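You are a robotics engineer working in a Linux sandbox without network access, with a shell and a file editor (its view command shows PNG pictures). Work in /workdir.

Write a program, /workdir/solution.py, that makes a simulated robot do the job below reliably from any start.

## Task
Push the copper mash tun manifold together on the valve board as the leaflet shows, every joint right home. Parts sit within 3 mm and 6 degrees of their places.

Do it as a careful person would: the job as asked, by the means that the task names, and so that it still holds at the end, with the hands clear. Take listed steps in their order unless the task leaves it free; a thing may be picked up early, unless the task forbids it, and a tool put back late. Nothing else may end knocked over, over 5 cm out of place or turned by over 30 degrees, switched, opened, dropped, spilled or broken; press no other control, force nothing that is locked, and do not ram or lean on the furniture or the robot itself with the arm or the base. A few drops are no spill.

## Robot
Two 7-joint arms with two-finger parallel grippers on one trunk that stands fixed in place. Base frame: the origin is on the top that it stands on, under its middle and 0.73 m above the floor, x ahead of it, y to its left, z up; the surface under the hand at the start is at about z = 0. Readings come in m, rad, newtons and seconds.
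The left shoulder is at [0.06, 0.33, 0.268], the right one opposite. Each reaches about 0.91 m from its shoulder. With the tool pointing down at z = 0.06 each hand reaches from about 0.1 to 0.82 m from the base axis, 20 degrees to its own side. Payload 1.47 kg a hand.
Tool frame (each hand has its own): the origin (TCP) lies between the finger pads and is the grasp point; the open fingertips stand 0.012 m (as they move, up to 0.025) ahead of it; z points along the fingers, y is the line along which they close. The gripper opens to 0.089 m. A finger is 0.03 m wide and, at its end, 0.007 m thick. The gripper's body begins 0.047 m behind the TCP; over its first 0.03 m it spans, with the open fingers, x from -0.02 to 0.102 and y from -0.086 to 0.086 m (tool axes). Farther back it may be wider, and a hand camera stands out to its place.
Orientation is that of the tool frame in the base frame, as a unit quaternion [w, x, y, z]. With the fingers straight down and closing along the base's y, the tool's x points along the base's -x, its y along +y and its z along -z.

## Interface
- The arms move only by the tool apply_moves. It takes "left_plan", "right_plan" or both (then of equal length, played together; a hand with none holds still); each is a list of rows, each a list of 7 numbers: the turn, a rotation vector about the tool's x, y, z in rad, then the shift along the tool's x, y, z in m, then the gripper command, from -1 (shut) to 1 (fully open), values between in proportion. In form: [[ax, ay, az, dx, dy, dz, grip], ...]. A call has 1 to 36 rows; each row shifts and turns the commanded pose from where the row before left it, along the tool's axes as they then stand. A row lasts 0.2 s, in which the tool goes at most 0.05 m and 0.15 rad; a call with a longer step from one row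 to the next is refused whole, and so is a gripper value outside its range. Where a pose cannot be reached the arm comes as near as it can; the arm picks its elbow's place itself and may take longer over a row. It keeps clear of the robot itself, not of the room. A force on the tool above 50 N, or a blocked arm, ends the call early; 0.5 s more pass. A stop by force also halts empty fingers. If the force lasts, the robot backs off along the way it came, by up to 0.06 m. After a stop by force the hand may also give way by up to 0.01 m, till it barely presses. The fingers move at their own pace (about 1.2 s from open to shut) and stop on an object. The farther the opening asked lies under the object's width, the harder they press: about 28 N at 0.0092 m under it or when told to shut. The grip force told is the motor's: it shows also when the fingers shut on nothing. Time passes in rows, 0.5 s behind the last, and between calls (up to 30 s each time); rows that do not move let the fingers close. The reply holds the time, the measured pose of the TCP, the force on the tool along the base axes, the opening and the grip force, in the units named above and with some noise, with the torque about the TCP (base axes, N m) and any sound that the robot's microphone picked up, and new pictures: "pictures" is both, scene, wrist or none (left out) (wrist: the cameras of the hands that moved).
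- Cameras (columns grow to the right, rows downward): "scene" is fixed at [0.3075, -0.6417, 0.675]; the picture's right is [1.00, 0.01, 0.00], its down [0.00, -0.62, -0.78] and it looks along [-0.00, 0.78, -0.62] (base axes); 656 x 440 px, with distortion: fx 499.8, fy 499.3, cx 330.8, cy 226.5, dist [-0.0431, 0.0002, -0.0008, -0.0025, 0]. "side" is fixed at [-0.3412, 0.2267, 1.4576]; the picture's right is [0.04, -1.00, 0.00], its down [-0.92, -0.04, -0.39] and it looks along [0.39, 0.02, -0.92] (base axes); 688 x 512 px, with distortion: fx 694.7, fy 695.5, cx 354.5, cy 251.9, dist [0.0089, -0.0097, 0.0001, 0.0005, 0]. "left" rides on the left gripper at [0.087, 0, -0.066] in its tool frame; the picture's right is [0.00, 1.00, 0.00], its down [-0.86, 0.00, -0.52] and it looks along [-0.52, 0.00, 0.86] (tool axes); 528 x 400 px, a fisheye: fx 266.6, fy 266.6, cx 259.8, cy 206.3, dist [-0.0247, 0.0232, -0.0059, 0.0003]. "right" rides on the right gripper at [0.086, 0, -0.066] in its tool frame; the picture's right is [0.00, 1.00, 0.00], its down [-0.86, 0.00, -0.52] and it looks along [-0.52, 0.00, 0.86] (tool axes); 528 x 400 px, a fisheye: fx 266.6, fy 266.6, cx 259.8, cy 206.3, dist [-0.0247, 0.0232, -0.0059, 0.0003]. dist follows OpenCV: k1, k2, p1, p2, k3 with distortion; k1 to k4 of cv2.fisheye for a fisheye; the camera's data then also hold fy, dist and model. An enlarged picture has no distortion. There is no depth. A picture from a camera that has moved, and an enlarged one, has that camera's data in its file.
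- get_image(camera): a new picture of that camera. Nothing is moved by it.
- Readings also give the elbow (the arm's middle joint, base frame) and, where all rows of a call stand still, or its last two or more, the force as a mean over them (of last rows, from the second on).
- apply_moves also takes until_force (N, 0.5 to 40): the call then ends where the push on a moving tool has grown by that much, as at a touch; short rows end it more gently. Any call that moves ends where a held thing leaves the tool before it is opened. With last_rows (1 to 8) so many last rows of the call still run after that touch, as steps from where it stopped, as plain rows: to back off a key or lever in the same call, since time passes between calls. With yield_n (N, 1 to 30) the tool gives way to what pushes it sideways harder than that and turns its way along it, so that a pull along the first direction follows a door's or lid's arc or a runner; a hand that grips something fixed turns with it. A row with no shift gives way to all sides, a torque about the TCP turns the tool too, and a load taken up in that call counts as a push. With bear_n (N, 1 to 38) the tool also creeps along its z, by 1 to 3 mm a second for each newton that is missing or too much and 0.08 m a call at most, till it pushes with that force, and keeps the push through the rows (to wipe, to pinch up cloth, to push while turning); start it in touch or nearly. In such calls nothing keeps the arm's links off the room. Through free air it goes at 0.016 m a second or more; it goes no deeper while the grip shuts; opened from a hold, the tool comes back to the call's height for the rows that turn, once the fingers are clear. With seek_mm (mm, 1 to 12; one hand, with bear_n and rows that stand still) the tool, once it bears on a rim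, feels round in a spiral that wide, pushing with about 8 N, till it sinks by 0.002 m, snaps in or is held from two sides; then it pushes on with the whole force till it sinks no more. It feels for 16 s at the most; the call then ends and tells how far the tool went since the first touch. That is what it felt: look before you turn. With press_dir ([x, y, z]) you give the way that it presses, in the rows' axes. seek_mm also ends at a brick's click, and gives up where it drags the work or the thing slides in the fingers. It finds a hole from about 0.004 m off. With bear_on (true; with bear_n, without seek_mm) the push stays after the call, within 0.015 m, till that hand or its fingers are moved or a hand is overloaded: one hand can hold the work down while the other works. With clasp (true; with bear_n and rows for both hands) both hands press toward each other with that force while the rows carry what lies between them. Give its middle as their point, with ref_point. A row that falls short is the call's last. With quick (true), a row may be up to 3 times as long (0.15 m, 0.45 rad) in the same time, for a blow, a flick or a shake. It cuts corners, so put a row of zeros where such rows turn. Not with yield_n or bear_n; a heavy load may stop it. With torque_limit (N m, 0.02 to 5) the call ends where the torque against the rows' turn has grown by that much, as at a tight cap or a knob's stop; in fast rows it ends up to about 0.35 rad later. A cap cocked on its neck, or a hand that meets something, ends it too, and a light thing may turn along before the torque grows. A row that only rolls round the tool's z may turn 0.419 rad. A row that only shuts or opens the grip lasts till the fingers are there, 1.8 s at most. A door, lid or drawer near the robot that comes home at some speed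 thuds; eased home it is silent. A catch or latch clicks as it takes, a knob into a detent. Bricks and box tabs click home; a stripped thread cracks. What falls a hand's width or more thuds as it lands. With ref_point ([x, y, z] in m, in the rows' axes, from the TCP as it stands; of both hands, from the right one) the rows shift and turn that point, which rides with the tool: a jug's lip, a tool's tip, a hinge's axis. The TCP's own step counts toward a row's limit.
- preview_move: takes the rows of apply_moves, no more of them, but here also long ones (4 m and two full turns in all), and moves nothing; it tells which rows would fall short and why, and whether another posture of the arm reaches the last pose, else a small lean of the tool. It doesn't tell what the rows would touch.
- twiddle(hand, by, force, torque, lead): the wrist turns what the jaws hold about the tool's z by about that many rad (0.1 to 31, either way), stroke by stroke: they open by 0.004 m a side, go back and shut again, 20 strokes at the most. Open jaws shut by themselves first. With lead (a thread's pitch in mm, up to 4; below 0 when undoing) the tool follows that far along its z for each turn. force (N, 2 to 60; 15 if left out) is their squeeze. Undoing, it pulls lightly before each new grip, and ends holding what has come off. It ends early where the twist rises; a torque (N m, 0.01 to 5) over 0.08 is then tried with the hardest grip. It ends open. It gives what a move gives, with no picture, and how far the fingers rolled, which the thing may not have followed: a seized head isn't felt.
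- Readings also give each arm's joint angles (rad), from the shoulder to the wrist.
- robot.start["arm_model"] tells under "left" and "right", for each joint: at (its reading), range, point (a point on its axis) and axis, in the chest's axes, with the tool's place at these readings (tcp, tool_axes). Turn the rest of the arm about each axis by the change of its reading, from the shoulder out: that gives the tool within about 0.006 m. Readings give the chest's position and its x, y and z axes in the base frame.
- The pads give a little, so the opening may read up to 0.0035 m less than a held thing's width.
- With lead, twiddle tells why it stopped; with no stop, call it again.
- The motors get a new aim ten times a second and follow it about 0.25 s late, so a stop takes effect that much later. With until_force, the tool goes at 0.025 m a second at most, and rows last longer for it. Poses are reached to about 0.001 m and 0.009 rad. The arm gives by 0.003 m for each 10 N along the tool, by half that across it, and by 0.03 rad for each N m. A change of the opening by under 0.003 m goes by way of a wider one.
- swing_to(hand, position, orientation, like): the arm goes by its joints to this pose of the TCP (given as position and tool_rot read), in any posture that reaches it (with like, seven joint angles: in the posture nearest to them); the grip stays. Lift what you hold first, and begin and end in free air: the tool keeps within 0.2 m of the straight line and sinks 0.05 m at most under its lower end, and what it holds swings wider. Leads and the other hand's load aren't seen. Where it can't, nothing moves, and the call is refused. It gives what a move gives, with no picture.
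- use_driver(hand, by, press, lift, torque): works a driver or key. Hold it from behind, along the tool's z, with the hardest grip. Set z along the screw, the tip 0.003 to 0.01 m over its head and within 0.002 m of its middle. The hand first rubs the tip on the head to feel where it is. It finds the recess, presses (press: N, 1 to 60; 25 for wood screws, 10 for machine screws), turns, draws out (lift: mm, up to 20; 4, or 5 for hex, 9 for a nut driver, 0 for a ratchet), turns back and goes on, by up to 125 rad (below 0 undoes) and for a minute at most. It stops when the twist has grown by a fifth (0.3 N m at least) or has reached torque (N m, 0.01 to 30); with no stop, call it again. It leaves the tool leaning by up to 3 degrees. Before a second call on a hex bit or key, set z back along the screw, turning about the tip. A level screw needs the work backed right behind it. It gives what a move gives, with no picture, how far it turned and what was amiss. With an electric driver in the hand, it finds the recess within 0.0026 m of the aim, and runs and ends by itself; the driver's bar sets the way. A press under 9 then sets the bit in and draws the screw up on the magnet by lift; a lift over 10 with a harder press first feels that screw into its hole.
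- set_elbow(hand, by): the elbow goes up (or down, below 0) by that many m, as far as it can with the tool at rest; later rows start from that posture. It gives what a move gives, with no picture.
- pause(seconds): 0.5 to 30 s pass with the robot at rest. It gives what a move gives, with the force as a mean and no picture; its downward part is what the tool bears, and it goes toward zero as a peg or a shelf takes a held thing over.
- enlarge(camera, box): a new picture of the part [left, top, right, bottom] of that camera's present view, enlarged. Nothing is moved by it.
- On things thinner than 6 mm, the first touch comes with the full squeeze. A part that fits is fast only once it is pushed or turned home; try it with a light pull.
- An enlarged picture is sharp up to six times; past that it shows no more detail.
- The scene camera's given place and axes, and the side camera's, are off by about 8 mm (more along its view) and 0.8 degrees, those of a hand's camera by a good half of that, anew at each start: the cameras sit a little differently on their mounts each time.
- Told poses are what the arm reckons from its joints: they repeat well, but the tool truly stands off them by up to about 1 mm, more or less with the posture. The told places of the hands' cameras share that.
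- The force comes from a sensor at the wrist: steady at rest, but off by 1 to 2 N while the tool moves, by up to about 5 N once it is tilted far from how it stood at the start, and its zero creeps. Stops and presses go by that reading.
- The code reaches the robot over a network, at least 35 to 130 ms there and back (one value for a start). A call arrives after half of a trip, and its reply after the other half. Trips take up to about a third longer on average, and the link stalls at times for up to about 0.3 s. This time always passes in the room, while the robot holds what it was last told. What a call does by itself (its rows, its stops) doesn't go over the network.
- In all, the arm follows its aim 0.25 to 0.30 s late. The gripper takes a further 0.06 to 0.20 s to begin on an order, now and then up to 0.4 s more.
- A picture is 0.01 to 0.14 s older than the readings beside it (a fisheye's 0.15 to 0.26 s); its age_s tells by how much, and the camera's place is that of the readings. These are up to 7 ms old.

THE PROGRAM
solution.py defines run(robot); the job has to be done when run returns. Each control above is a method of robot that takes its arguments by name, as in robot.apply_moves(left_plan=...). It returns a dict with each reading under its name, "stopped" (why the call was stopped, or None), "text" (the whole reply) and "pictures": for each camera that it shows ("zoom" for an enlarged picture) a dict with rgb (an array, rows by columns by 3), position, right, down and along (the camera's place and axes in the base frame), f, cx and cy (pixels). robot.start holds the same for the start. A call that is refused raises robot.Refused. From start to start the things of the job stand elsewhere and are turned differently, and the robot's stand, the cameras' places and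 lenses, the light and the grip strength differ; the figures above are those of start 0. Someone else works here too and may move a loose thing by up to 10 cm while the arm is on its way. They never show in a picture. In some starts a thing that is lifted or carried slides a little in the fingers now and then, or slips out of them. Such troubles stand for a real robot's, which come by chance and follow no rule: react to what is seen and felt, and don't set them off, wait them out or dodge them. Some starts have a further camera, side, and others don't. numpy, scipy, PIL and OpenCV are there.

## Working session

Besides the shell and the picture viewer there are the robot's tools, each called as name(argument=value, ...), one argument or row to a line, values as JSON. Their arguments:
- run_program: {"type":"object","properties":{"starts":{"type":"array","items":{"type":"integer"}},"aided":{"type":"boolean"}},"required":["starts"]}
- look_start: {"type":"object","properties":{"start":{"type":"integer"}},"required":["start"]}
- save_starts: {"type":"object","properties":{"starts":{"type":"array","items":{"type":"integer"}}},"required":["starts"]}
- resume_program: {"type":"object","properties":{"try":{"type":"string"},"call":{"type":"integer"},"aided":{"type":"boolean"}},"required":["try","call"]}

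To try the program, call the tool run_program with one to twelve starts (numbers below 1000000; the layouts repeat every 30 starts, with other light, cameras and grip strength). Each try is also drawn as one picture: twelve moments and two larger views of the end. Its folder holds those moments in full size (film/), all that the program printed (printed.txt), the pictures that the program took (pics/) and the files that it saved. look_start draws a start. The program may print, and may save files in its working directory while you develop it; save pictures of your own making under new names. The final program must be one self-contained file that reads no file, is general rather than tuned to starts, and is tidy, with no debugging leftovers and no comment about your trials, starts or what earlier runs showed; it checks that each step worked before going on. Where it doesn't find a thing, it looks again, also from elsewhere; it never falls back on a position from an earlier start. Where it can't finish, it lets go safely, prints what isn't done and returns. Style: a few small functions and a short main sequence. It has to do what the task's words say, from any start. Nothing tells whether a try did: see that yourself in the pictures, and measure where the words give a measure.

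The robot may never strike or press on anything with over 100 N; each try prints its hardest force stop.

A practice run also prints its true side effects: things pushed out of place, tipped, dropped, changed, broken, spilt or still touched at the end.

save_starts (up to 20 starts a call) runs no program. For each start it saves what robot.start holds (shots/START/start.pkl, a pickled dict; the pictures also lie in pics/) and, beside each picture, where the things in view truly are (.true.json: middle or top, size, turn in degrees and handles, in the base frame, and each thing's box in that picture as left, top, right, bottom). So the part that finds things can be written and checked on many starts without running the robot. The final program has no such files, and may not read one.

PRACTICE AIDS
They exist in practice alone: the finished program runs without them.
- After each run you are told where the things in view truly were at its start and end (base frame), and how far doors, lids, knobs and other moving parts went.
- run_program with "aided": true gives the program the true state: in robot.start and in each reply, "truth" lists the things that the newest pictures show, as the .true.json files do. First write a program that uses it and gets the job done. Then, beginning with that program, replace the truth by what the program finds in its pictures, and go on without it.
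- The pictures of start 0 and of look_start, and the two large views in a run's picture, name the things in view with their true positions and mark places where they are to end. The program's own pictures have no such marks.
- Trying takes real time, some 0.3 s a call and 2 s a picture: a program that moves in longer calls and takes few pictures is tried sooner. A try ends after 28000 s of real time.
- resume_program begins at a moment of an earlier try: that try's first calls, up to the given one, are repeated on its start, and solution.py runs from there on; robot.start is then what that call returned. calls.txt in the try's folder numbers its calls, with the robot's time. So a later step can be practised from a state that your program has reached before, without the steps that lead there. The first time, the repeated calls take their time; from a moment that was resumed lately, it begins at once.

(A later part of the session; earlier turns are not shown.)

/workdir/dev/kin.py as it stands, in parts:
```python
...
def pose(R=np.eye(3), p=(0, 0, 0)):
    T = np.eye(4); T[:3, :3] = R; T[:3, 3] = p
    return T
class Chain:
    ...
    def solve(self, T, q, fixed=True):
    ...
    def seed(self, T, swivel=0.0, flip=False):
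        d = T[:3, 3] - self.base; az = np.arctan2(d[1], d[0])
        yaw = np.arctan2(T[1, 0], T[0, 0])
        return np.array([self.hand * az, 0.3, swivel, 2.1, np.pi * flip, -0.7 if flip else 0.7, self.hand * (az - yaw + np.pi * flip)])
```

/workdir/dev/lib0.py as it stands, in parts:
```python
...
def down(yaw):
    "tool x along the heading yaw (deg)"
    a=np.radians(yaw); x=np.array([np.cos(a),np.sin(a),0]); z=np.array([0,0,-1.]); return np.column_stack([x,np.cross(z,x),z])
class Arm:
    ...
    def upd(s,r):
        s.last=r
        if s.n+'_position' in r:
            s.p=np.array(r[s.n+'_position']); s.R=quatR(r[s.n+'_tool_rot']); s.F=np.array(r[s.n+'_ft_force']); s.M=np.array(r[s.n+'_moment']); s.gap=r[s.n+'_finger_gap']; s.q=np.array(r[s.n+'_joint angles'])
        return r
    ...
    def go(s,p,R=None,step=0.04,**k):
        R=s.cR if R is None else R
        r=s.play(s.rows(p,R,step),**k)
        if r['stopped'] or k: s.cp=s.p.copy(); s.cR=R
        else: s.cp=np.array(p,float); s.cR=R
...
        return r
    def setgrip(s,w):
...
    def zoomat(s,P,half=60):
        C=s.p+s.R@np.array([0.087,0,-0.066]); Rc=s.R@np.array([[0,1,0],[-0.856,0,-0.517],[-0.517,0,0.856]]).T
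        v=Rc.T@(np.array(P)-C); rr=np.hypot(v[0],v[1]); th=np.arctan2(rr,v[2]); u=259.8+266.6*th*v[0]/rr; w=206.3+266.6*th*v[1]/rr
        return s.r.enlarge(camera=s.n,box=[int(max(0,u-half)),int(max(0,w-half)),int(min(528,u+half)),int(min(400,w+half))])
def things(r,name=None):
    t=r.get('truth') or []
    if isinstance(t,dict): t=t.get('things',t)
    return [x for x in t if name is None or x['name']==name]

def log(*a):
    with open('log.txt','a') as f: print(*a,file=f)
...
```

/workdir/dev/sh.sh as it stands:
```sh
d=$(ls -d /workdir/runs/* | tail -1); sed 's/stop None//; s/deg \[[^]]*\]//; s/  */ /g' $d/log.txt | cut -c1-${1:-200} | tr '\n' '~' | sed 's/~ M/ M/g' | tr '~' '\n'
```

```bash
cd /workdir; bash dev/sh.sh 330
```

```text
grip 0.04 0.04 0.1
0 0.2 0 [-0.87 -1.55 -1.11 3.01 -1.11 1.61 0.85] [0. 0. 0.] dt 2.7 2.2 0.1 [] every row is in reach
0 0.2 90 [-1.06 -1.24 -0.95 3.04 -0.93 1.31 2.26] [-0. -0. 0.] dt 2.4 1.5 0.9 [] every row is in reach
0 0.2 180 [-2.27 -0.98 0.59 3.09 0.57 1.03 2.74] [-0. 0. 1.] dt 2.5 1.9 0.2 [] : row 3, 4 (row 3: the arm would meet the robot's body; short by 0.018 m and 0.0 rad; another posture of the arm reaches the last pose)
0 0.2 270 [-1.19 -1.13 -0.84 3.06 -0.81 1.18 -0.99] [-1. -0. 0.] dt 5.0 3.4 0.8 [] every row is in reach
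0 0.16 0 [-0.87 -2. -1.11 3.1 -1.13 2.02 0.92] [ 0. 0. -1.] dt 3.0 2.3 0.1 [] : row 3, 4 (row 3: joint 2, 4 at its end (1 is at the shoulder); short by 0.019 m and 0.0 rad; another posture of the arm reaches the last pose)
0 0.16 90 [-0.86 -2.01 -1.11 3.1 -1.13 2.03 2.5 ] [0. 0. 0.] dt 2.6 1.8 0.8 [] : row 3, 4 (row 3: joint 2, 4 at its end (1 is at the shoulder); short by 0.019 m and 0.0 rad; another posture of the arm reaches the last pose)
0 0.16 180 REF it found no way there; nothing moved 0.1
0 0.16 270 [-1.1 -1.66 -0.97 3.14 -0.98 1.66 -0.83] [-0. 0. -0.] dt 4.6 3.9 0.1 [] : row 3, 4 (row 3: joint 2, 4 at its end (1 is at the shoulder); short by 0.019 m and 0.0 rad; another posture of the arm reaches the last pose)
0 0.13 0 REF it found no way there; nothing moved 2.4
0 0.13 90 REF it found no way there; nothing moved 0.1
0 0.13 180 REF it found no way there; nothing moved 0.2
0 0.13 270 REF it found no way there; nothing moved 0.1
0 0.105 0 REF it found no way there; nothing moved 0.2
0 0.105 90 REF it found no way there; nothing moved 0.2
0 0.105 180 REF it found no way there; nothing moved 0.1
0 0.105 270 REF it found no way there; nothing moved 1.0
20 0.2 0 [-1. -0.47 -0.86 2.75 -0.36 1.11 0.32] [-0. 0. -0.] dt 2.6 2.0 0.1 [] every row is in reach
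20 0.2 90 [-1.36 -0.36 -0.49 2.76 -0.18 1.07 1.73] [ 0. -0. -0.] dt 2.4 1.7 0.1 [] every row is in reach
20 0.2 180 [-0.48 -1.25 -1.31 2.67 -0.93 1.62 -2.27] [ 0. -0. 0.] dt 5.3 4.0 0.8 [] every row is in reach
20 0.2 270 [-1.3 -0.37 -0.55 2.76 -0.2 1.07 -1.4 ] [-0. -0. -1.] dt 1.8 1.4 0.1 [] every row is in reach
20 0.16 0 [-2.04 -0.51 0.22 2.89 0.11 1.1 -0.1 ] [ 0. -0. 0.] dt 2.3 1.9 0.1 [] every row is in reach
20 0.16 90 [-2.25 -0.54 0.46 2.88 0.24 1.12 1.36] [0. 0. 1.] dt 2.4 1.9 0.7 [] every row is in reach
20 0.16 180 [-2.5 -0.62 0.72 2.87 0.39 1.17 2.79] [ 0. -0. 0.] dt 2.5 1.9 0.1 [] every row is in reach
20 0.16 270 [-0.75 -1.02 -1.14 2.83 -0.76 1.44 -0.87] [ 0. -1. 0.] dt 4.9 5.1 0.8 [] every row is in reach
20 0.13 0 [-1.67 -0.65 -0.19 2.98 -0.11 1.15 0.1 ] [-0. -0. -1.] dt 1.9 1.7 0.1 [] every row is in reach
20 0.13 90 [-2.6 -0.89 0.87 2.95 0.57 1.32 1.06] [-0. 0. -0.] dt 2.0 1.6 0.2 [] every row is in reach
20 0.13 180 [-2.8 -1.13 1.08 2.92 0.76 1.5 2.43] [-0. 0. -0.] dt 2.4 2.0 0.9 [] : row 4 (row 4: the arm would meet the robot's body; short by 0.015 m and 0.0 rad; no clear posture reaches the last pose from here; it does with the tool turned by [-0.14, -0.209, 0.07] rad about the bas
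20 0.13 270 [-0.74 -1.33 -1.18 2.89 -0.87 1.66 -0.72] [-0. 0. -0.] dt 4.4 3.4 0.1 [] every row is in reach
20 0.105 0 [-1.45 -0.84 -0.47 3.04 -0.32 1.27 0.28] [ 0. -0. -1.] dt 1.9 1.6 0.8 [] every row is in reach
20 0.105 90 [-1.75 -0.79 -0.1 3.05 -0.07 1.23 1.63] [0. 0. 0.] dt 2.4 2.2 0.3 [] : row 3, 4 (row 3: the arm would meet the robot's body; short by 0.004 m and 0.0 rad; no clear posture reaches the last pose from here; it does with the tool turned by [-0.14, -0.209, 0.07] rad about the 
20 0.105 180 REF it found no way there; nothing moved 0.1
20 0.105 270 [-0.73 -1.64 -1.2 2.94 -0.93 1.92 -0.59] [ 0. -0. 0.] dt 3.3 2.7 0.8 [] : row 4 (row 4: the arm would meet the robot's body; short by 0.018 m and 0.0 rad; no clear posture reaches the last pose from here; it does with the tool turned by [-0.262, -0.436, 0.122] rad about the b
```

```bash
cd /workdir
cat > dev/e9.py <<'EOF'
np.set_printoptions(precision=4,suppress=True,linewidth=150)
import pickle
YR=(0.04,0.46); S=[]
def quat(R):
    x,y,z,w=Rot.from_matrix(R).as_quat(); return [w,x,y,z]
def swing(A,p,R):
    T=pose(R,p); best=None
    for sw in (0,0.5,-0.5,1,-1):
        q=A.c.solve(T,A.c.seed(T,sw))
        if q is not None and (q>A.c.low+0.15).all() and (q<A.c.high-[0.15,0.15,0.15,0.05,0.15,0.15,0.3]).all(): best=q; break
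    k={} if best is None else dict(like=best.tolist())
    try: A.upd(A.r.swing_to(hand=A.n,position=list(map(float,p)),orientation=quat(R),**k))
    except A.r.Refused as e:
        log('refused',e,best)
        m=(A.p+p)/2; d=m[:2]-A.c.base[:2]; m[:2]=A.c.base[:2]+d/np.linalg.norm(d)*0.4; m[2]=0.2
        A.upd(A.r.swing_to(hand=A.n,position=list(map(float,m)),orientation=quat(R)))
        A.upd(A.r.swing_to(hand=A.n,position=list(map(float,p)),orientation=quat(R),**k))
    A.cp=np.array(p,float); A.cR=R; log('swing',np.round((A.p-p)*1e3,1),A.q.round(2))
def snap(A,tag,P=None,half=80):
    r=A.r.get_image(camera=A.n) if P is None else A.zoomat(P,half)
    S.append(dict(tag=tag,hand=A.n,p=A.p.copy(),R=A.R.copy(),gap=A.gap,pic=list(r['pictures'].values())[0],truth=things(r))); pickle.dump(S,open('S.pkl','wb')); return r
def near(r,name,p):
    return min(things(r,name),key=lambda t:np.linalg.norm(np.array(t['centre'])[:2]-p[:2]))
def show(r):
    b=things(r,'valve board')[0]; o=np.array(b['centre'])+[0.0798,0.0548,0]
    log('   STATE board',b['centre'][:2],b['yaw'],[(t['name'][:8],np.round([(o[1]-t['centre'][1])*1e3,(t['centre'][0]-o[0])*1e3,t['centre'][2]*1e3]).astype(int).tolist(),t['yaw'],t['tilt']) for t in things(r) if t['name']!='valve board' and abs(t['centre'][0]-b['centre'][0])<0.11 and abs(t['centre'][1]-b['centre'][1])<0.2])
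def pick(L,name,c,yaw,off,w):
    R=down(yaw); c=np.array(c,float); rad=0.011 if 'pipe' in name else 0.0135
    p=c+R@off; p[2]=c[2]-rad+0.0275
    swing(L,p+[0,0,0.10],R); snap(L,'hover '+name,c,110 if 'dri' in name else 50); L.setgrip(w); L.go(p+[0,0,0.02]); L.go(p); L.setgrip(0); L.go(p+[0,0,0.1])
    return p[2]-c[2]
def insert(L,name,P,yaw,dz,F=3.5,depth=0.022,pre=0.024):
    R=down(yaw); P=np.array(P,float); u=R[:,0]; P[2]=0.0312+dz
    swing(L,P-u*pre+[0,0,0.08],R); r=snap(L,'over '+name); snap(L,'overz '+name,L.p+u*0.03-[0,0,0.03],110)
    r=snap(L,'held '+name,L.p+u*0.02-[0,0,0.014],90); log('  held',near(r,name,L.p),L.p)
    L.go(P-u*pre+[0,0,0.01]); L.go(P-u*pre); snap(L,'pre '+name,P+u*0.015-[0,0,dz],90)
    r=L.go(P+u*(depth-0.016),step=0.002,until_force=F); log('  moved',(L.p-P)@u*1e3,L.F,L.M)
    r=snap(L,'in '+name,P+u*0.015-[0,0,dz],90); show(r)
    L.setgrip(L.gap+0.012); L.go(L.cp+[0,0,0.07]); r=snap(L,'after '+name); show(r); snap(L,'afterz '+name,P-[0,0,dz],70)
    return r
def origin(r):
    return np.array(things(r,'valve board')[0]['centre'])*[1,1,0]+[0.0798,0.0548,0]
def run(robot):
    L=Arm(robot,'left'); R=Arm(robot,'right'); L.c=Chain(robot.start['arm_model']['left'],np.array(robot.start['chest position']))
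    R.go([0.3,-0.45,0.35],down(180))
    O=np.array([0.4118,0.3088,0])
    tees=[([0.345,-0.01,0.0227],-25),([0.544,-0.131,0.0137],63),([0.14,-0.172,0.0137],-123)]
    shorts=[([0.165,-0.048,0.011],-45),([0.098,-0.07,0.011],0),([0.131,0.154,0.011],102)]
    for k in range(3):
        c,y=tees[k]; dz=pick(L,'copper tee',c,y+180,np.zeros(3),0.058)
        r=insert(L,'copper tee',O+[-0.00875,-0.075*k,0],90,dz); 
        c,y=shorts[k]; dz=pick(L,'short pipe',c,y,np.array([-0.012,0,0]),0.036)
        r=insert(L,'short pipe',O+[0,-0.075*k-0.0375-0.012,0],90,dz)
    dz=pick(L,'copper elbow',[0.444,-0.168,0.0227],141+180,np.array([0.0,0,0]),0.058)
    r=insert(L,'copper elbow',O+[-0.00875,-0.225+0.00875,0],90,dz)
EOF
(echo import cv2; cat dev/lib0.py dev/kin.py dev/e9.py) > solution.py
```

```text
(no output)
```

run_program(
  starts=[5],
  aided=true,
)

```text
start 5: the program ran to its end; ended at 152 s after 141 calls; force stops 0; side effects: none; picture: runs/012_start5/film.png
truly, at the start (base frame, m): valve board middle [0.332, 0.254, 0.028], turned -90.0 degrees; drilled pipe middle [0.232, 0.673, 0.02], turned -47.0 degrees; stop end middle [0.354, 0.597, 0.023], turned -62.0 degrees; drilled pipe middle [0.14, 0.501, 0.011], turned -141.0 degrees; stop end middle [0.562, 0.669, 0.014], turned 165.0 degrees; drilled pipe middle [0.388, 0.553, 0.02], turned -90.0 degrees; stop end middle [0.274, 0.778, 0.014], turned -54.0 degrees; drilled pipe middle [0.388, 0.501, 0.02], turned -90.0 degrees; stop end middle [0.517, 0.502, 0.014], turned -68.0 degrees; copper tee middle [0.345, -0.01, 0.023], turned -25.0 degrees; short pipe middle [0.098, -0.07, 0.011], turned -180.0 degrees; copper tee middle [0.14, -0.172, 0.014], turned -123.0 degrees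; short pipe middle [0.165, -0.048, 0.011], turned -45.0 degrees; copper tee middle [0.544, -0.131, 0.014], turned 63.0 degrees; short pipe middle [0.131, 0.154, 0.011], turned 102.0 degrees; copper elbow middle [0.444, -0.168, 0.023], turned 141.0 degrees
truly, at the end (base frame, m): valve board middle [0.332, 0.254, 0.028], turned -90.0 degrees; drilled pipe middle [0.232, 0.673, 0.02], turned -47.0 degrees; stop end middle [0.354, 0.597, 0.023], turned -62.0 degrees; drilled pipe middle [0.14, 0.501, 0.011], turned -141.0 degrees; stop end middle [0.562, 0.669, 0.014], turned 165.0 degrees; drilled pipe middle [0.388, 0.553, 0.02], turned -90.0 degrees; stop end middle [0.274, 0.778, 0.014], turned -54.0 degrees; drilled pipe middle [0.388, 0.501, 0.02], turned -90.0 degrees; stop end middle [0.517, 0.502, 0.014], turned -68.0 degrees; copper tee middle [0.404, 0.309, 0.031], turned -90.0 degrees; short pipe middle [0.411, 0.209, 0.029], turned -91.0 degrees; copper tee middle [0.402, 0.156, 0.031], turned -91.0 degrees; short pipe middle [0.093, -0.007, 0.011], turned -42.0 degrees; copper tee middle [0.403, 0.247, 0.031], turned -90.0 degrees; short pipe middle [0.131, 0.154, 0.011], turned 102.0 degrees; copper elbow middle [0.403, 0.099, 0.031], turned -90.0 degrees
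```

```bash
cd /workdir; bash dev/sh.sh 400 | grep -E "STATE|moved|held|refused|grip 0 "
```

```text
grip 0 0.0445 22.3
 held {'name': 'copper tee', 'centre': [0.403, 0.285, 0.111], 'size': [0.062, 0.045, 0.027], 'yaw': -90.0, 'tilt': 0, 'foot_top_z': [0.098, 0.125]} [0.4029 0.285 0.1251]
 moved -14.200000000000045 [ 0.9 0.4 -1. ] [-0.03 0.02 -0.01]
 STATE board [0.332, 0.254] -90.0 [('copper t', [14, -9, 31], -90.0, 0)]
 STATE board [0.332, 0.254] -90.0 [('copper t', [15, -9, 31], -90.0, 0)]
grip 0 0.0 18.4
 held {'name': 'short pipe', 'centre': [0.131, 0.154, 0.011], 'size': [0.046, 0.022, 0.022], 'yaw': 102.0, 'tilt': 0, 'foot_top_z': [0.0, 0.022]} [0.4118 0.2356 0.1274]
 moved 3.3999999999999586 [-0.3 -0.6 0.4] [ 0.01 -0.01 0.01]
 STATE board [0.332, 0.254] -90.0 [('copper t', [0, -8, 31], -90.0, 0)]
 STATE board [0.332, 0.254] -90.0 [('copper t', [0, -8, 31], -90.0, 0)]
grip 0 0.0445 22.9
 held {'name': 'copper tee', 'centre': [0.403, 0.21, 0.111], 'size': [0.062, 0.045, 0.027], 'yaw': -90.0, 'tilt': 0, 'foot_top_z': [0.097, 0.125]} [0.4027 0.2102 0.1252]
 moved 6.199999999999983 [0. 0.8 0.2] [-0.12 -0.01 0.01]
 STATE board [0.332, 0.254] -90.0 [('copper t', [0, -8, 31], -90.0, 0), ('copper t', [68, -9, 31], -90.0, 0)]
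 STATE board [0.332, 0.254] -90.0 [('copper t', [0, -8, 31], -90.0, 0), ('copper t', [69, -9, 31], -90.0, 0)]
grip 0 0.0218 23.3
 held {'name': 'short pipe', 'centre': [0.412, 0.172, 0.112], 'size': [0.046, 0.022, 0.022], 'yaw': -90.0, 'tilt': 0, 'foot_top_z': [0.1, 0.123]} [0.4122 0.1608 0.1276]
 moved 6.599999999999967 [-0.2 -0.1 -0.4] [ 0. -0.04 0.01]
 STATE board [0.332, 0.254] -90.0 [('copper t', [0, -8, 31], -90.0, 0), ('short pi', [106, 0, 31], -90.0, 0), ('copper t', [62, -9, 31], -89.0, 0)]
 STATE board [0.332, 0.254] -90.0 [('copper t', [0, -8, 31], -90.0, 0), ('short pi', [108, 0, 29], -90.0, 5), ('copper t', [63, -9, 31], -90.0, 0)]
grip 0 0.0445 22.9
 held {'name': 'copper tee', 'centre': [0.404, 0.134, 0.111], 'size': [0.062, 0.045, 0.027], 'yaw': -90.0, 'tilt': 0, 'foot_top_z': [0.097, 0.124]} [0.4035 0.1337 0.1249]
 moved -3.300000000000025 [-0.7 -0.9 -1. ] [-0.04 -0.1 0.01]
 STATE board [0.332, 0.254] -90.0 [('copper t', [0, -8, 31], -90.0, 0), ('short pi', [100, 0, 30], -89.0, 12), ('copper t', [153, -8, 31], -90.0, 0), ('copper t', [62, -9, 31], -90.0, 0)]
 STATE board [0.332, 0.254] -90.0 [('copper t', [0, -8, 31], -90.0, 0), ('short pi', [100, 0, 29], -89.0, 12), ('copper t', [153, -8, 31], -90.0, 0), ('copper t', [62, -9, 31], -90.0, 0)]
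grip 0 0.0 19.0
 held {'name': 'short pipe', 'centre': [0.412, 0.209, 0.029], 'size': [0.046, 0.022, 0.022], 'yaw': -89.0, 'tilt': 12, 'foot_top_z': [0.015, 0.044]} [0.4119 0.0853 0.1279]
 moved 1.1999999999999926 [ 0.1 -1.1 0.2] [-0.12 0.01 0.01]
 STATE board [0.332, 0.254] -90.0 [('copper t', [0, -8, 31], -90.0, 0), ('short pi', [100, 0, 29], -89.0, 12), ('copper t', [153, -8, 31], -89.0, 2), ('copper t', [62, -9, 31], -90.0, 0)]
 STATE board [0.332, 0.254] -90.0 [('copper t', [0, -8, 31], -90.0, 0), ('short pi', [100, -1, 29], -91.0, 12), ('copper t', [153, -10, 31], -91.0, 0), ('copper t', [62, -9, 31], -90.0, 0)]
grip 0 0.0445 22.7
 held {'name': 'copper elbow', 'centre': [0.404, 0.069, 0.112], 'size': [0.045, 0.045, 0.027], 'yaw': -90.0, 'tilt': 0, 'foot_top_z': [0.098, 0.125]} [0.4035 0.0688 0.1255]
 moved 6.249999999999978 [-0.1 0.3 -0.5] [-0.05 -0.03 0.01]
 STATE board [0.332, 0.254] -90.0 [('copper t', [0, -8, 31], -90.0, 0), ('short pi', [100, -1, 29], -91.0, 12), ('copper t', [153, -10, 31], -91.0, 0), ('copper t', [62, -9, 31], -90.0, 0), ('copper e', [210, -8, 31], -90.0, 0)]
 STATE board [0.332, 0.254] -90.0 [('copper t', [0, -8, 31], -90.0, 0), ('short pi', [100, -1, 29], -91.0, 12), ('copper t', [153, -10, 31], -91.0, 0), ('copper t', [62, -9, 31], -90.0, 0), ('copper e', [210, -9, 31], -90.0, 0)]
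```

```bash
cd /workdir; bash dev/sh.sh 250 | grep -v -E "STATE|held" | sed -n '2,24p' | cut -c1-150; python3 - <<'EOF'
import pickle,cv2,numpy as np
S=pickle.load(open('runs/012_start5/S.pkl','rb'))
print([(i,s['tag']) for i,s in enumerate(S) if s['tag'].startswith(('pre','in','afterz'))])
ims=[cv2.resize(S[i]['pic']['rgb'][...,::-1],(400,400)) for i in (4,5,8,28,29,31,36,37,39,52)]
cv2.imwrite('/tmp/a.png',np.vstack([np.hstack(ims[:5]),np.hstack(ims[5:])]))
EOF
```

```text
swing [ 0.2 0.3 -0. ] [ 0.79 0.04 0.08 2.28 -0. 0.83 -2.7 ]
grip 0.058 0.0581 0.1
left go [ 0.345 -0.01 0.0567] err mm [ 0.5 0. -0.2] F [-0.1 0. 0.2] t 13.2
left go [ 0.345 -0.01 0.0367] err mm [ 0.3 -0.1 0.1] F [-0.2 0. 0.2] t 13.9
grip 0 0.0445 22.3
left go [ 0.345 -0.01 0.1367] err mm [-0.5 0.1 0.3] F [-0.1 -0.1 -0.7] t 17.2
swing [-0.2 0.2 -0.1] [ 0.13 -0.26 0. 2.63 0. 0.77 1.7 ]
left go [0.403 0.2848 0.0552] err mm [-0.8 0.1 -0.5] F [-0.2 0.1 -0.9] t 24.2
left go [0.403 0.2848 0.0452] err mm [ 0. -0.2 -0.1] F [-0.1 0.2 -0.4] t 25.0
left go [0.403 0.3148 0.0452] err mm [ 0.2 -20.2 -0.5] F [ 0.9 0.4 -1. ] stop stopped in row 8 (left hand): the force on the tool changed by as much a
 moved -14.200000000000045 [ 0.9 0.4 -1. ] [-0.03 0.02 -0.01]
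grip 0.056499999999999995 0.0561 0.0
left go [0.4033 0.2946 0.1147] err mm [-0.8 -0.1 0.9] F [-0.2 0.2 -0.1] t 29.4
swing [-0.5 -0.6 -0.4] [ 1.27 -0.14 0.04 2.51 0. 0.77 0.53]
grip 0.036 0.036 0.0
left go [ 0.1565 -0.0395 0.0475] err mm [-0.4 0.4 -0.2] F [-0.2 0.8 -0.7] t 33.9
left go [ 0.1565 -0.0395 0.0275] err mm [-0.5 0.2 -0.4] F [-0.2 0.2 0.2] t 34.7
grip 0 0.0 18.4
left go [ 0.1565 -0.0395 0.1275] err mm [-0.1 0.7 -0.6] F [0.2 0.5 0.1] t 37.2
swing [ 0. 0.3 -0.3] [ 0.26 -0.2 0. 2.57 -0. 0.77 1.84]
left go [0.4118 0.2353 0.0577] err mm [0.4 0.3 0.5] F [-0.6 0. 0.4] t 40.7
left go [0.4118 0.2353 0.0477] err mm [0.2 0.4 0.2] F [-0.2 0. 0. ] t 41.5
left go [0.4118 0.2653 0.0477] err mm [-0.4 -2.6 -0.4] F [-0.3 -0.6 0.4] stop stopped in row 15 (left hand): the force on the tool changed by as much 
[(4, 'pre copper tee'), (5, 'in copper tee'), (7, 'afterz copper tee'), (12, 'pre short pipe'), (13, 'in short pipe'), (15, 'afterz short pipe'), (20, 'pre copper tee'), (21, 'in copper tee'), (23, 'afterz copper tee'), (28, 'pre short pipe'), (29, 'in short pipe'), (31, 'afterz short pipe'), (36, 'pre copper tee'), (37, 'in copper tee'), (39, 'afterz copper tee'), (44, 'pre short pipe'), (45, 'in short pipe'), (47, 'afterz short pipe'), (52, 'pre copper elbow'), (53, 'in copper elbow'), (55, 'afterz copper elbow')]
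```

View /tmp/a.png

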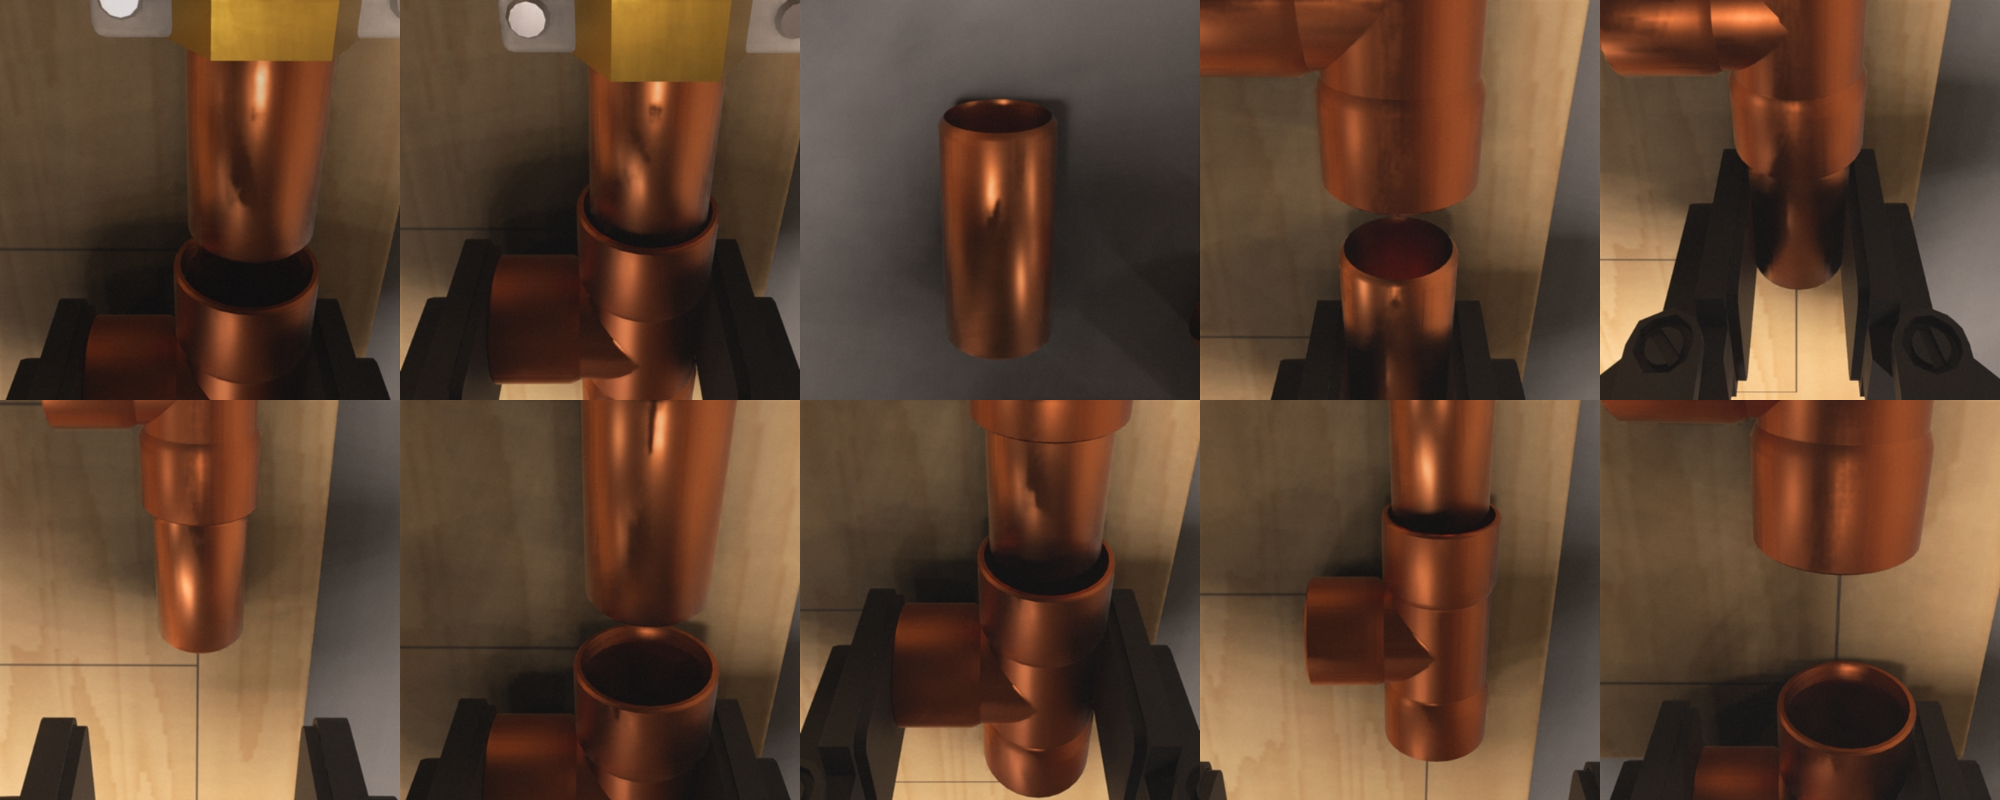

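```bash
cd /workdir; ls; ls dev runs; cat dev/lib0.py dev/kin.py dev/geo.py
```

```text
dev
pics
runs
shots
solution.py
start0
dev:
ba.py
corr0L.npy
e1.py
e2.py
e3.py
e4.py
e5.py
e6.py
e7.py
e8.py
e9.py
geo.py
kin.py
lib0.py
mont.py
sh.sh

runs:
002_start0
003_start0
004_start0
005_start0
006_start0
007_start0
008_start4
009_start4
010_start4
011_start0
012_start5
import numpy as np, json, time, os
from scipy.spatial.transform import Rotation as Rot
def quatR(q): return Rot.from_quat([q[1],q[2],q[3],q[0]]).as_matrix()
def down(yaw):
    "tool x along the heading yaw (deg)"
    a=np.radians(yaw); x=np.array([np.cos(a),np.sin(a),0]); z=np.array([0,0,-1.]); return np.column_stack([x,np.cross(z,x),z])
class Arm:
    def __init__(s,robot,name,st=None):
        s.r=robot; s.n=name; s.grip=1.0; s.upd(st or robot.start); s.cp=s.p.copy(); s.cR=s.R.copy()
    def upd(s,r):
        s.last=r
        if s.n+'_position' in r:
            s.p=np.array(r[s.n+'_position']); s.R=quatR(r[s.n+'_tool_rot']); s.F=np.array(r[s.n+'_ft_force']); s.M=np.array(r[s.n+'_moment']); s.gap=r[s.n+'_finger_gap']; s.q=np.array(r[s.n+'_joint angles'])
        return r
    def rows(s,p,R,step=0.04,astep=0.14,p0=None,R0=None):
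        p0=s.cp if p0 is None else p0; R0=s.cR if R0 is None else R0
        rv=Rot.from_matrix(R0.T@R).as_rotvec(); d=np.array(p)-p0
        n=int(max(1,np.ceil(np.linalg.norm(d)/step),np.ceil(np.linalg.norm(rv)/astep)))
        out=[]
        for i in range(n):
            Ri=R0@Rot.from_rotvec(rv*i/n).as_matrix()
            out.append([*(rv/n),*(Ri.T@d/n),s.grip])
        return [[float(v) for v in r] for r in out]
    def play(s,rows,**k):
        for i in range(0,len(rows),36):
            r=s.upd(s.r.apply_moves(**{s.n+'_plan':rows[i:i+36]},**k))
        return r
    def go(s,p,R=None,step=0.04,**k):
        R=s.cR if R is None else R
        r=s.play(s.rows(p,R,step),**k)
        if r['stopped'] or k: s.cp=s.p.copy(); s.cR=R
        else: s.cp=np.array(p,float); s.cR=R
        log(s.n,'go',np.round(p,4),'err mm',np.round((s.p-p)*1e3,1),'deg',np.round(np.degrees(Rot.from_matrix(R.T@s.R).as_rotvec()),2),'F',s.F,'stop',r['stopped'],'t',r['time'])
        return r
    def setgrip(s,w):
        s.grip=float(np.clip(w/0.089*2-1,-1,1)); r=s.play([[0,0,0,0,0,0,s.grip]]); log('grip',w,s.gap,r[s.n+'_finger_force']); return r
    def zoomat(s,P,half=60):
        C=s.p+s.R@np.array([0.087,0,-0.066]); Rc=s.R@np.array([[0,1,0],[-0.856,0,-0.517],[-0.517,0,0.856]]).T
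        v=Rc.T@(np.array(P)-C); rr=np.hypot(v[0],v[1]); th=np.arctan2(rr,v[2]); u=259.8+266.6*th*v[0]/rr; w=206.3+266.6*th*v[1]/rr
        return s.r.enlarge(camera=s.n,box=[int(max(0,u-half)),int(max(0,w-half)),int(min(528,u+half)),int(min(400,w+half))])
def things(r,name=None):
    t=r.get('truth') or []
    if isinstance(t,dict): t=t.get('things',t)
    return [x for x in t if name is None or x['name']==name]

def log(*a):
    with open('log.txt','a') as f: print(*a,file=f)
def tr(r,*names):
    for t in things(r):
        if t['name'] in names and 0.2<t['centre'][0]<0.5 and YR[0]<t["centre"][1]<YR[1]: log('   truth',t['name'],t['centre'],t['yaw'],t['tilt'])
def extra(r):
    return [l for l in r['text'].split('\n') if not l.startswith(('left_','right_','chest','time','left joints','right joints'))]
def turn(v):
    return cv2.Rodrigues(np.asarray(v, float))[0]
def angles(R):
    return cv2.Rodrigues(np.ascontiguousarray(R))[0].ravel()
def pose(R=np.eye(3), p=(0, 0, 0)):
    T = np.eye(4); T[:3, :3] = R; T[:3, 3] = p
    return T
class Chain:
    def __init__(self, model, chest):
        self.at = np.array(model['at']); self.low, self.high = np.array(model['range']).T
        self.points = np.array(model['point']) + chest; self.axes = np.array(model['axis'])
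        self.tool = pose(np.array(model['tool_axes']).T, np.array(model['tcp']) + chest)
        self.base = self.points[0]; self.hand = np.sign(self.axes[0, 2])
    def forward(self, q):
        R, t = np.eye(3), np.zeros(3); points, axes = np.empty((7, 3)), np.empty((7, 3))
        for i in range(7):
            points[i], axes[i] = R @ self.points[i] + t, R @ self.axes[i]
            R = R @ turn(self.axes[i] * (q[i] - self.at[i])); t = points[i] - R @ self.points[i]
        return pose(R, t) @ self.tool, points, axes
    def solve(self, T, q, fixed=True):
        q = np.array(q, float)
        for _ in range(30):
            now, points, axes = self.forward(q)
            miss = np.r_[T[:3, 3] - now[:3, 3], 0.3 * angles(T[:3, :3] @ now[:3, :3].T)]
            if np.abs(miss).max() < 3e-4:
                return (q + np.pi) % (2 * np.pi) - np.pi
            J = np.vstack([np.cross(axes, now[:3, 3] - points).T, 0.3 * axes.T])
            if fixed: J[:, 2] = 0
            step = J.T @ np.linalg.solve(J @ J.T + 1e-4 * np.eye(6), miss)
            q += step / max(1, np.abs(step).max() / 0.5)
        return None
    def seed(self, T, swivel=0.0, flip=False):
        d = T[:3, 3] - self.base; az = np.arctan2(d[1], d[0])
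        yaw = np.arctan2(T[1, 0], T[0, 0])
        return np.array([self.hand * az, 0.3, swivel, 2.1, np.pi * flip, -0.7 if flip else 0.7, self.hand * (az - yaw + np.pi * flip)])
import numpy as np, cv2, pickle
from scipy.spatial.transform import Rotation as Rot
from scipy.optimize import least_squares
class Cam:
    def __init__(s,pic,corr=np.zeros(6)):
        s.pic=pic; s.rgb=pic['rgb']; R=np.column_stack([pic['right'],pic['down'],pic['along']]); u,_,vt=np.linalg.svd(R); s.R0=u@vt; s.C0=np.array(pic['position'],float)
        s.f=pic['f']; s.c=np.array([pic['cx'],pic['cy']]); s.fish=pic.get('model')=='fisheye'; s.k=pic.get('dist'); s.set(corr)
    def set(s,c):
        s.R=s.R0@Rot.from_rotvec(c[3:6]).as_matrix(); s.C=s.C0+s.R0@c[:3]; return s
    def proj(s,P):
        v=(np.asarray(P)-s.C)@s.R
        if not s.fish: return s.c+s.f*v[...,:2]/v[...,2:]
        r=np.hypot(v[...,0],v[...,1])+1e-12; t=np.arctan2(r,v[...,2]); k=s.k; t2=t*t
        td=t*(1+t2*(k[0]+t2*(k[1]+t2*(k[2]+t2*k[3]))))
        return s.c+s.f*v[...,:2]*(td/r)[...,None]
    def ray(s,uv):
        x=(np.asarray(uv,float)-s.c)/s.f
        if s.fish:
            td=np.linalg.norm(x,axis=-1)+1e-12; t=td.copy(); k=s.k
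            for _ in range(6): t2=t*t; t=td/(1+t2*(k[0]+t2*(k[1]+t2*(k[2]+t2*k[3]))))
            v=np.concatenate([x*(np.sin(t)/td)[...,None],np.cos(t)[...,None]],-1)
        else:
            v=np.concatenate([x,np.ones_like(x[...,:1])],-1); v/=np.linalg.norm(v,axis=-1,keepdims=True)
        return v@s.R.T
    def onz(s,uv,z):
        d=s.ray(uv); return s.C+d*((z-s.C[2])/d[...,2:])
    def warp(s,P):
        uv=s.proj(P).astype(np.float32); return cv2.remap(s.rgb,uv[...,0],uv[...,1],cv2.INTER_CUBIC)
```

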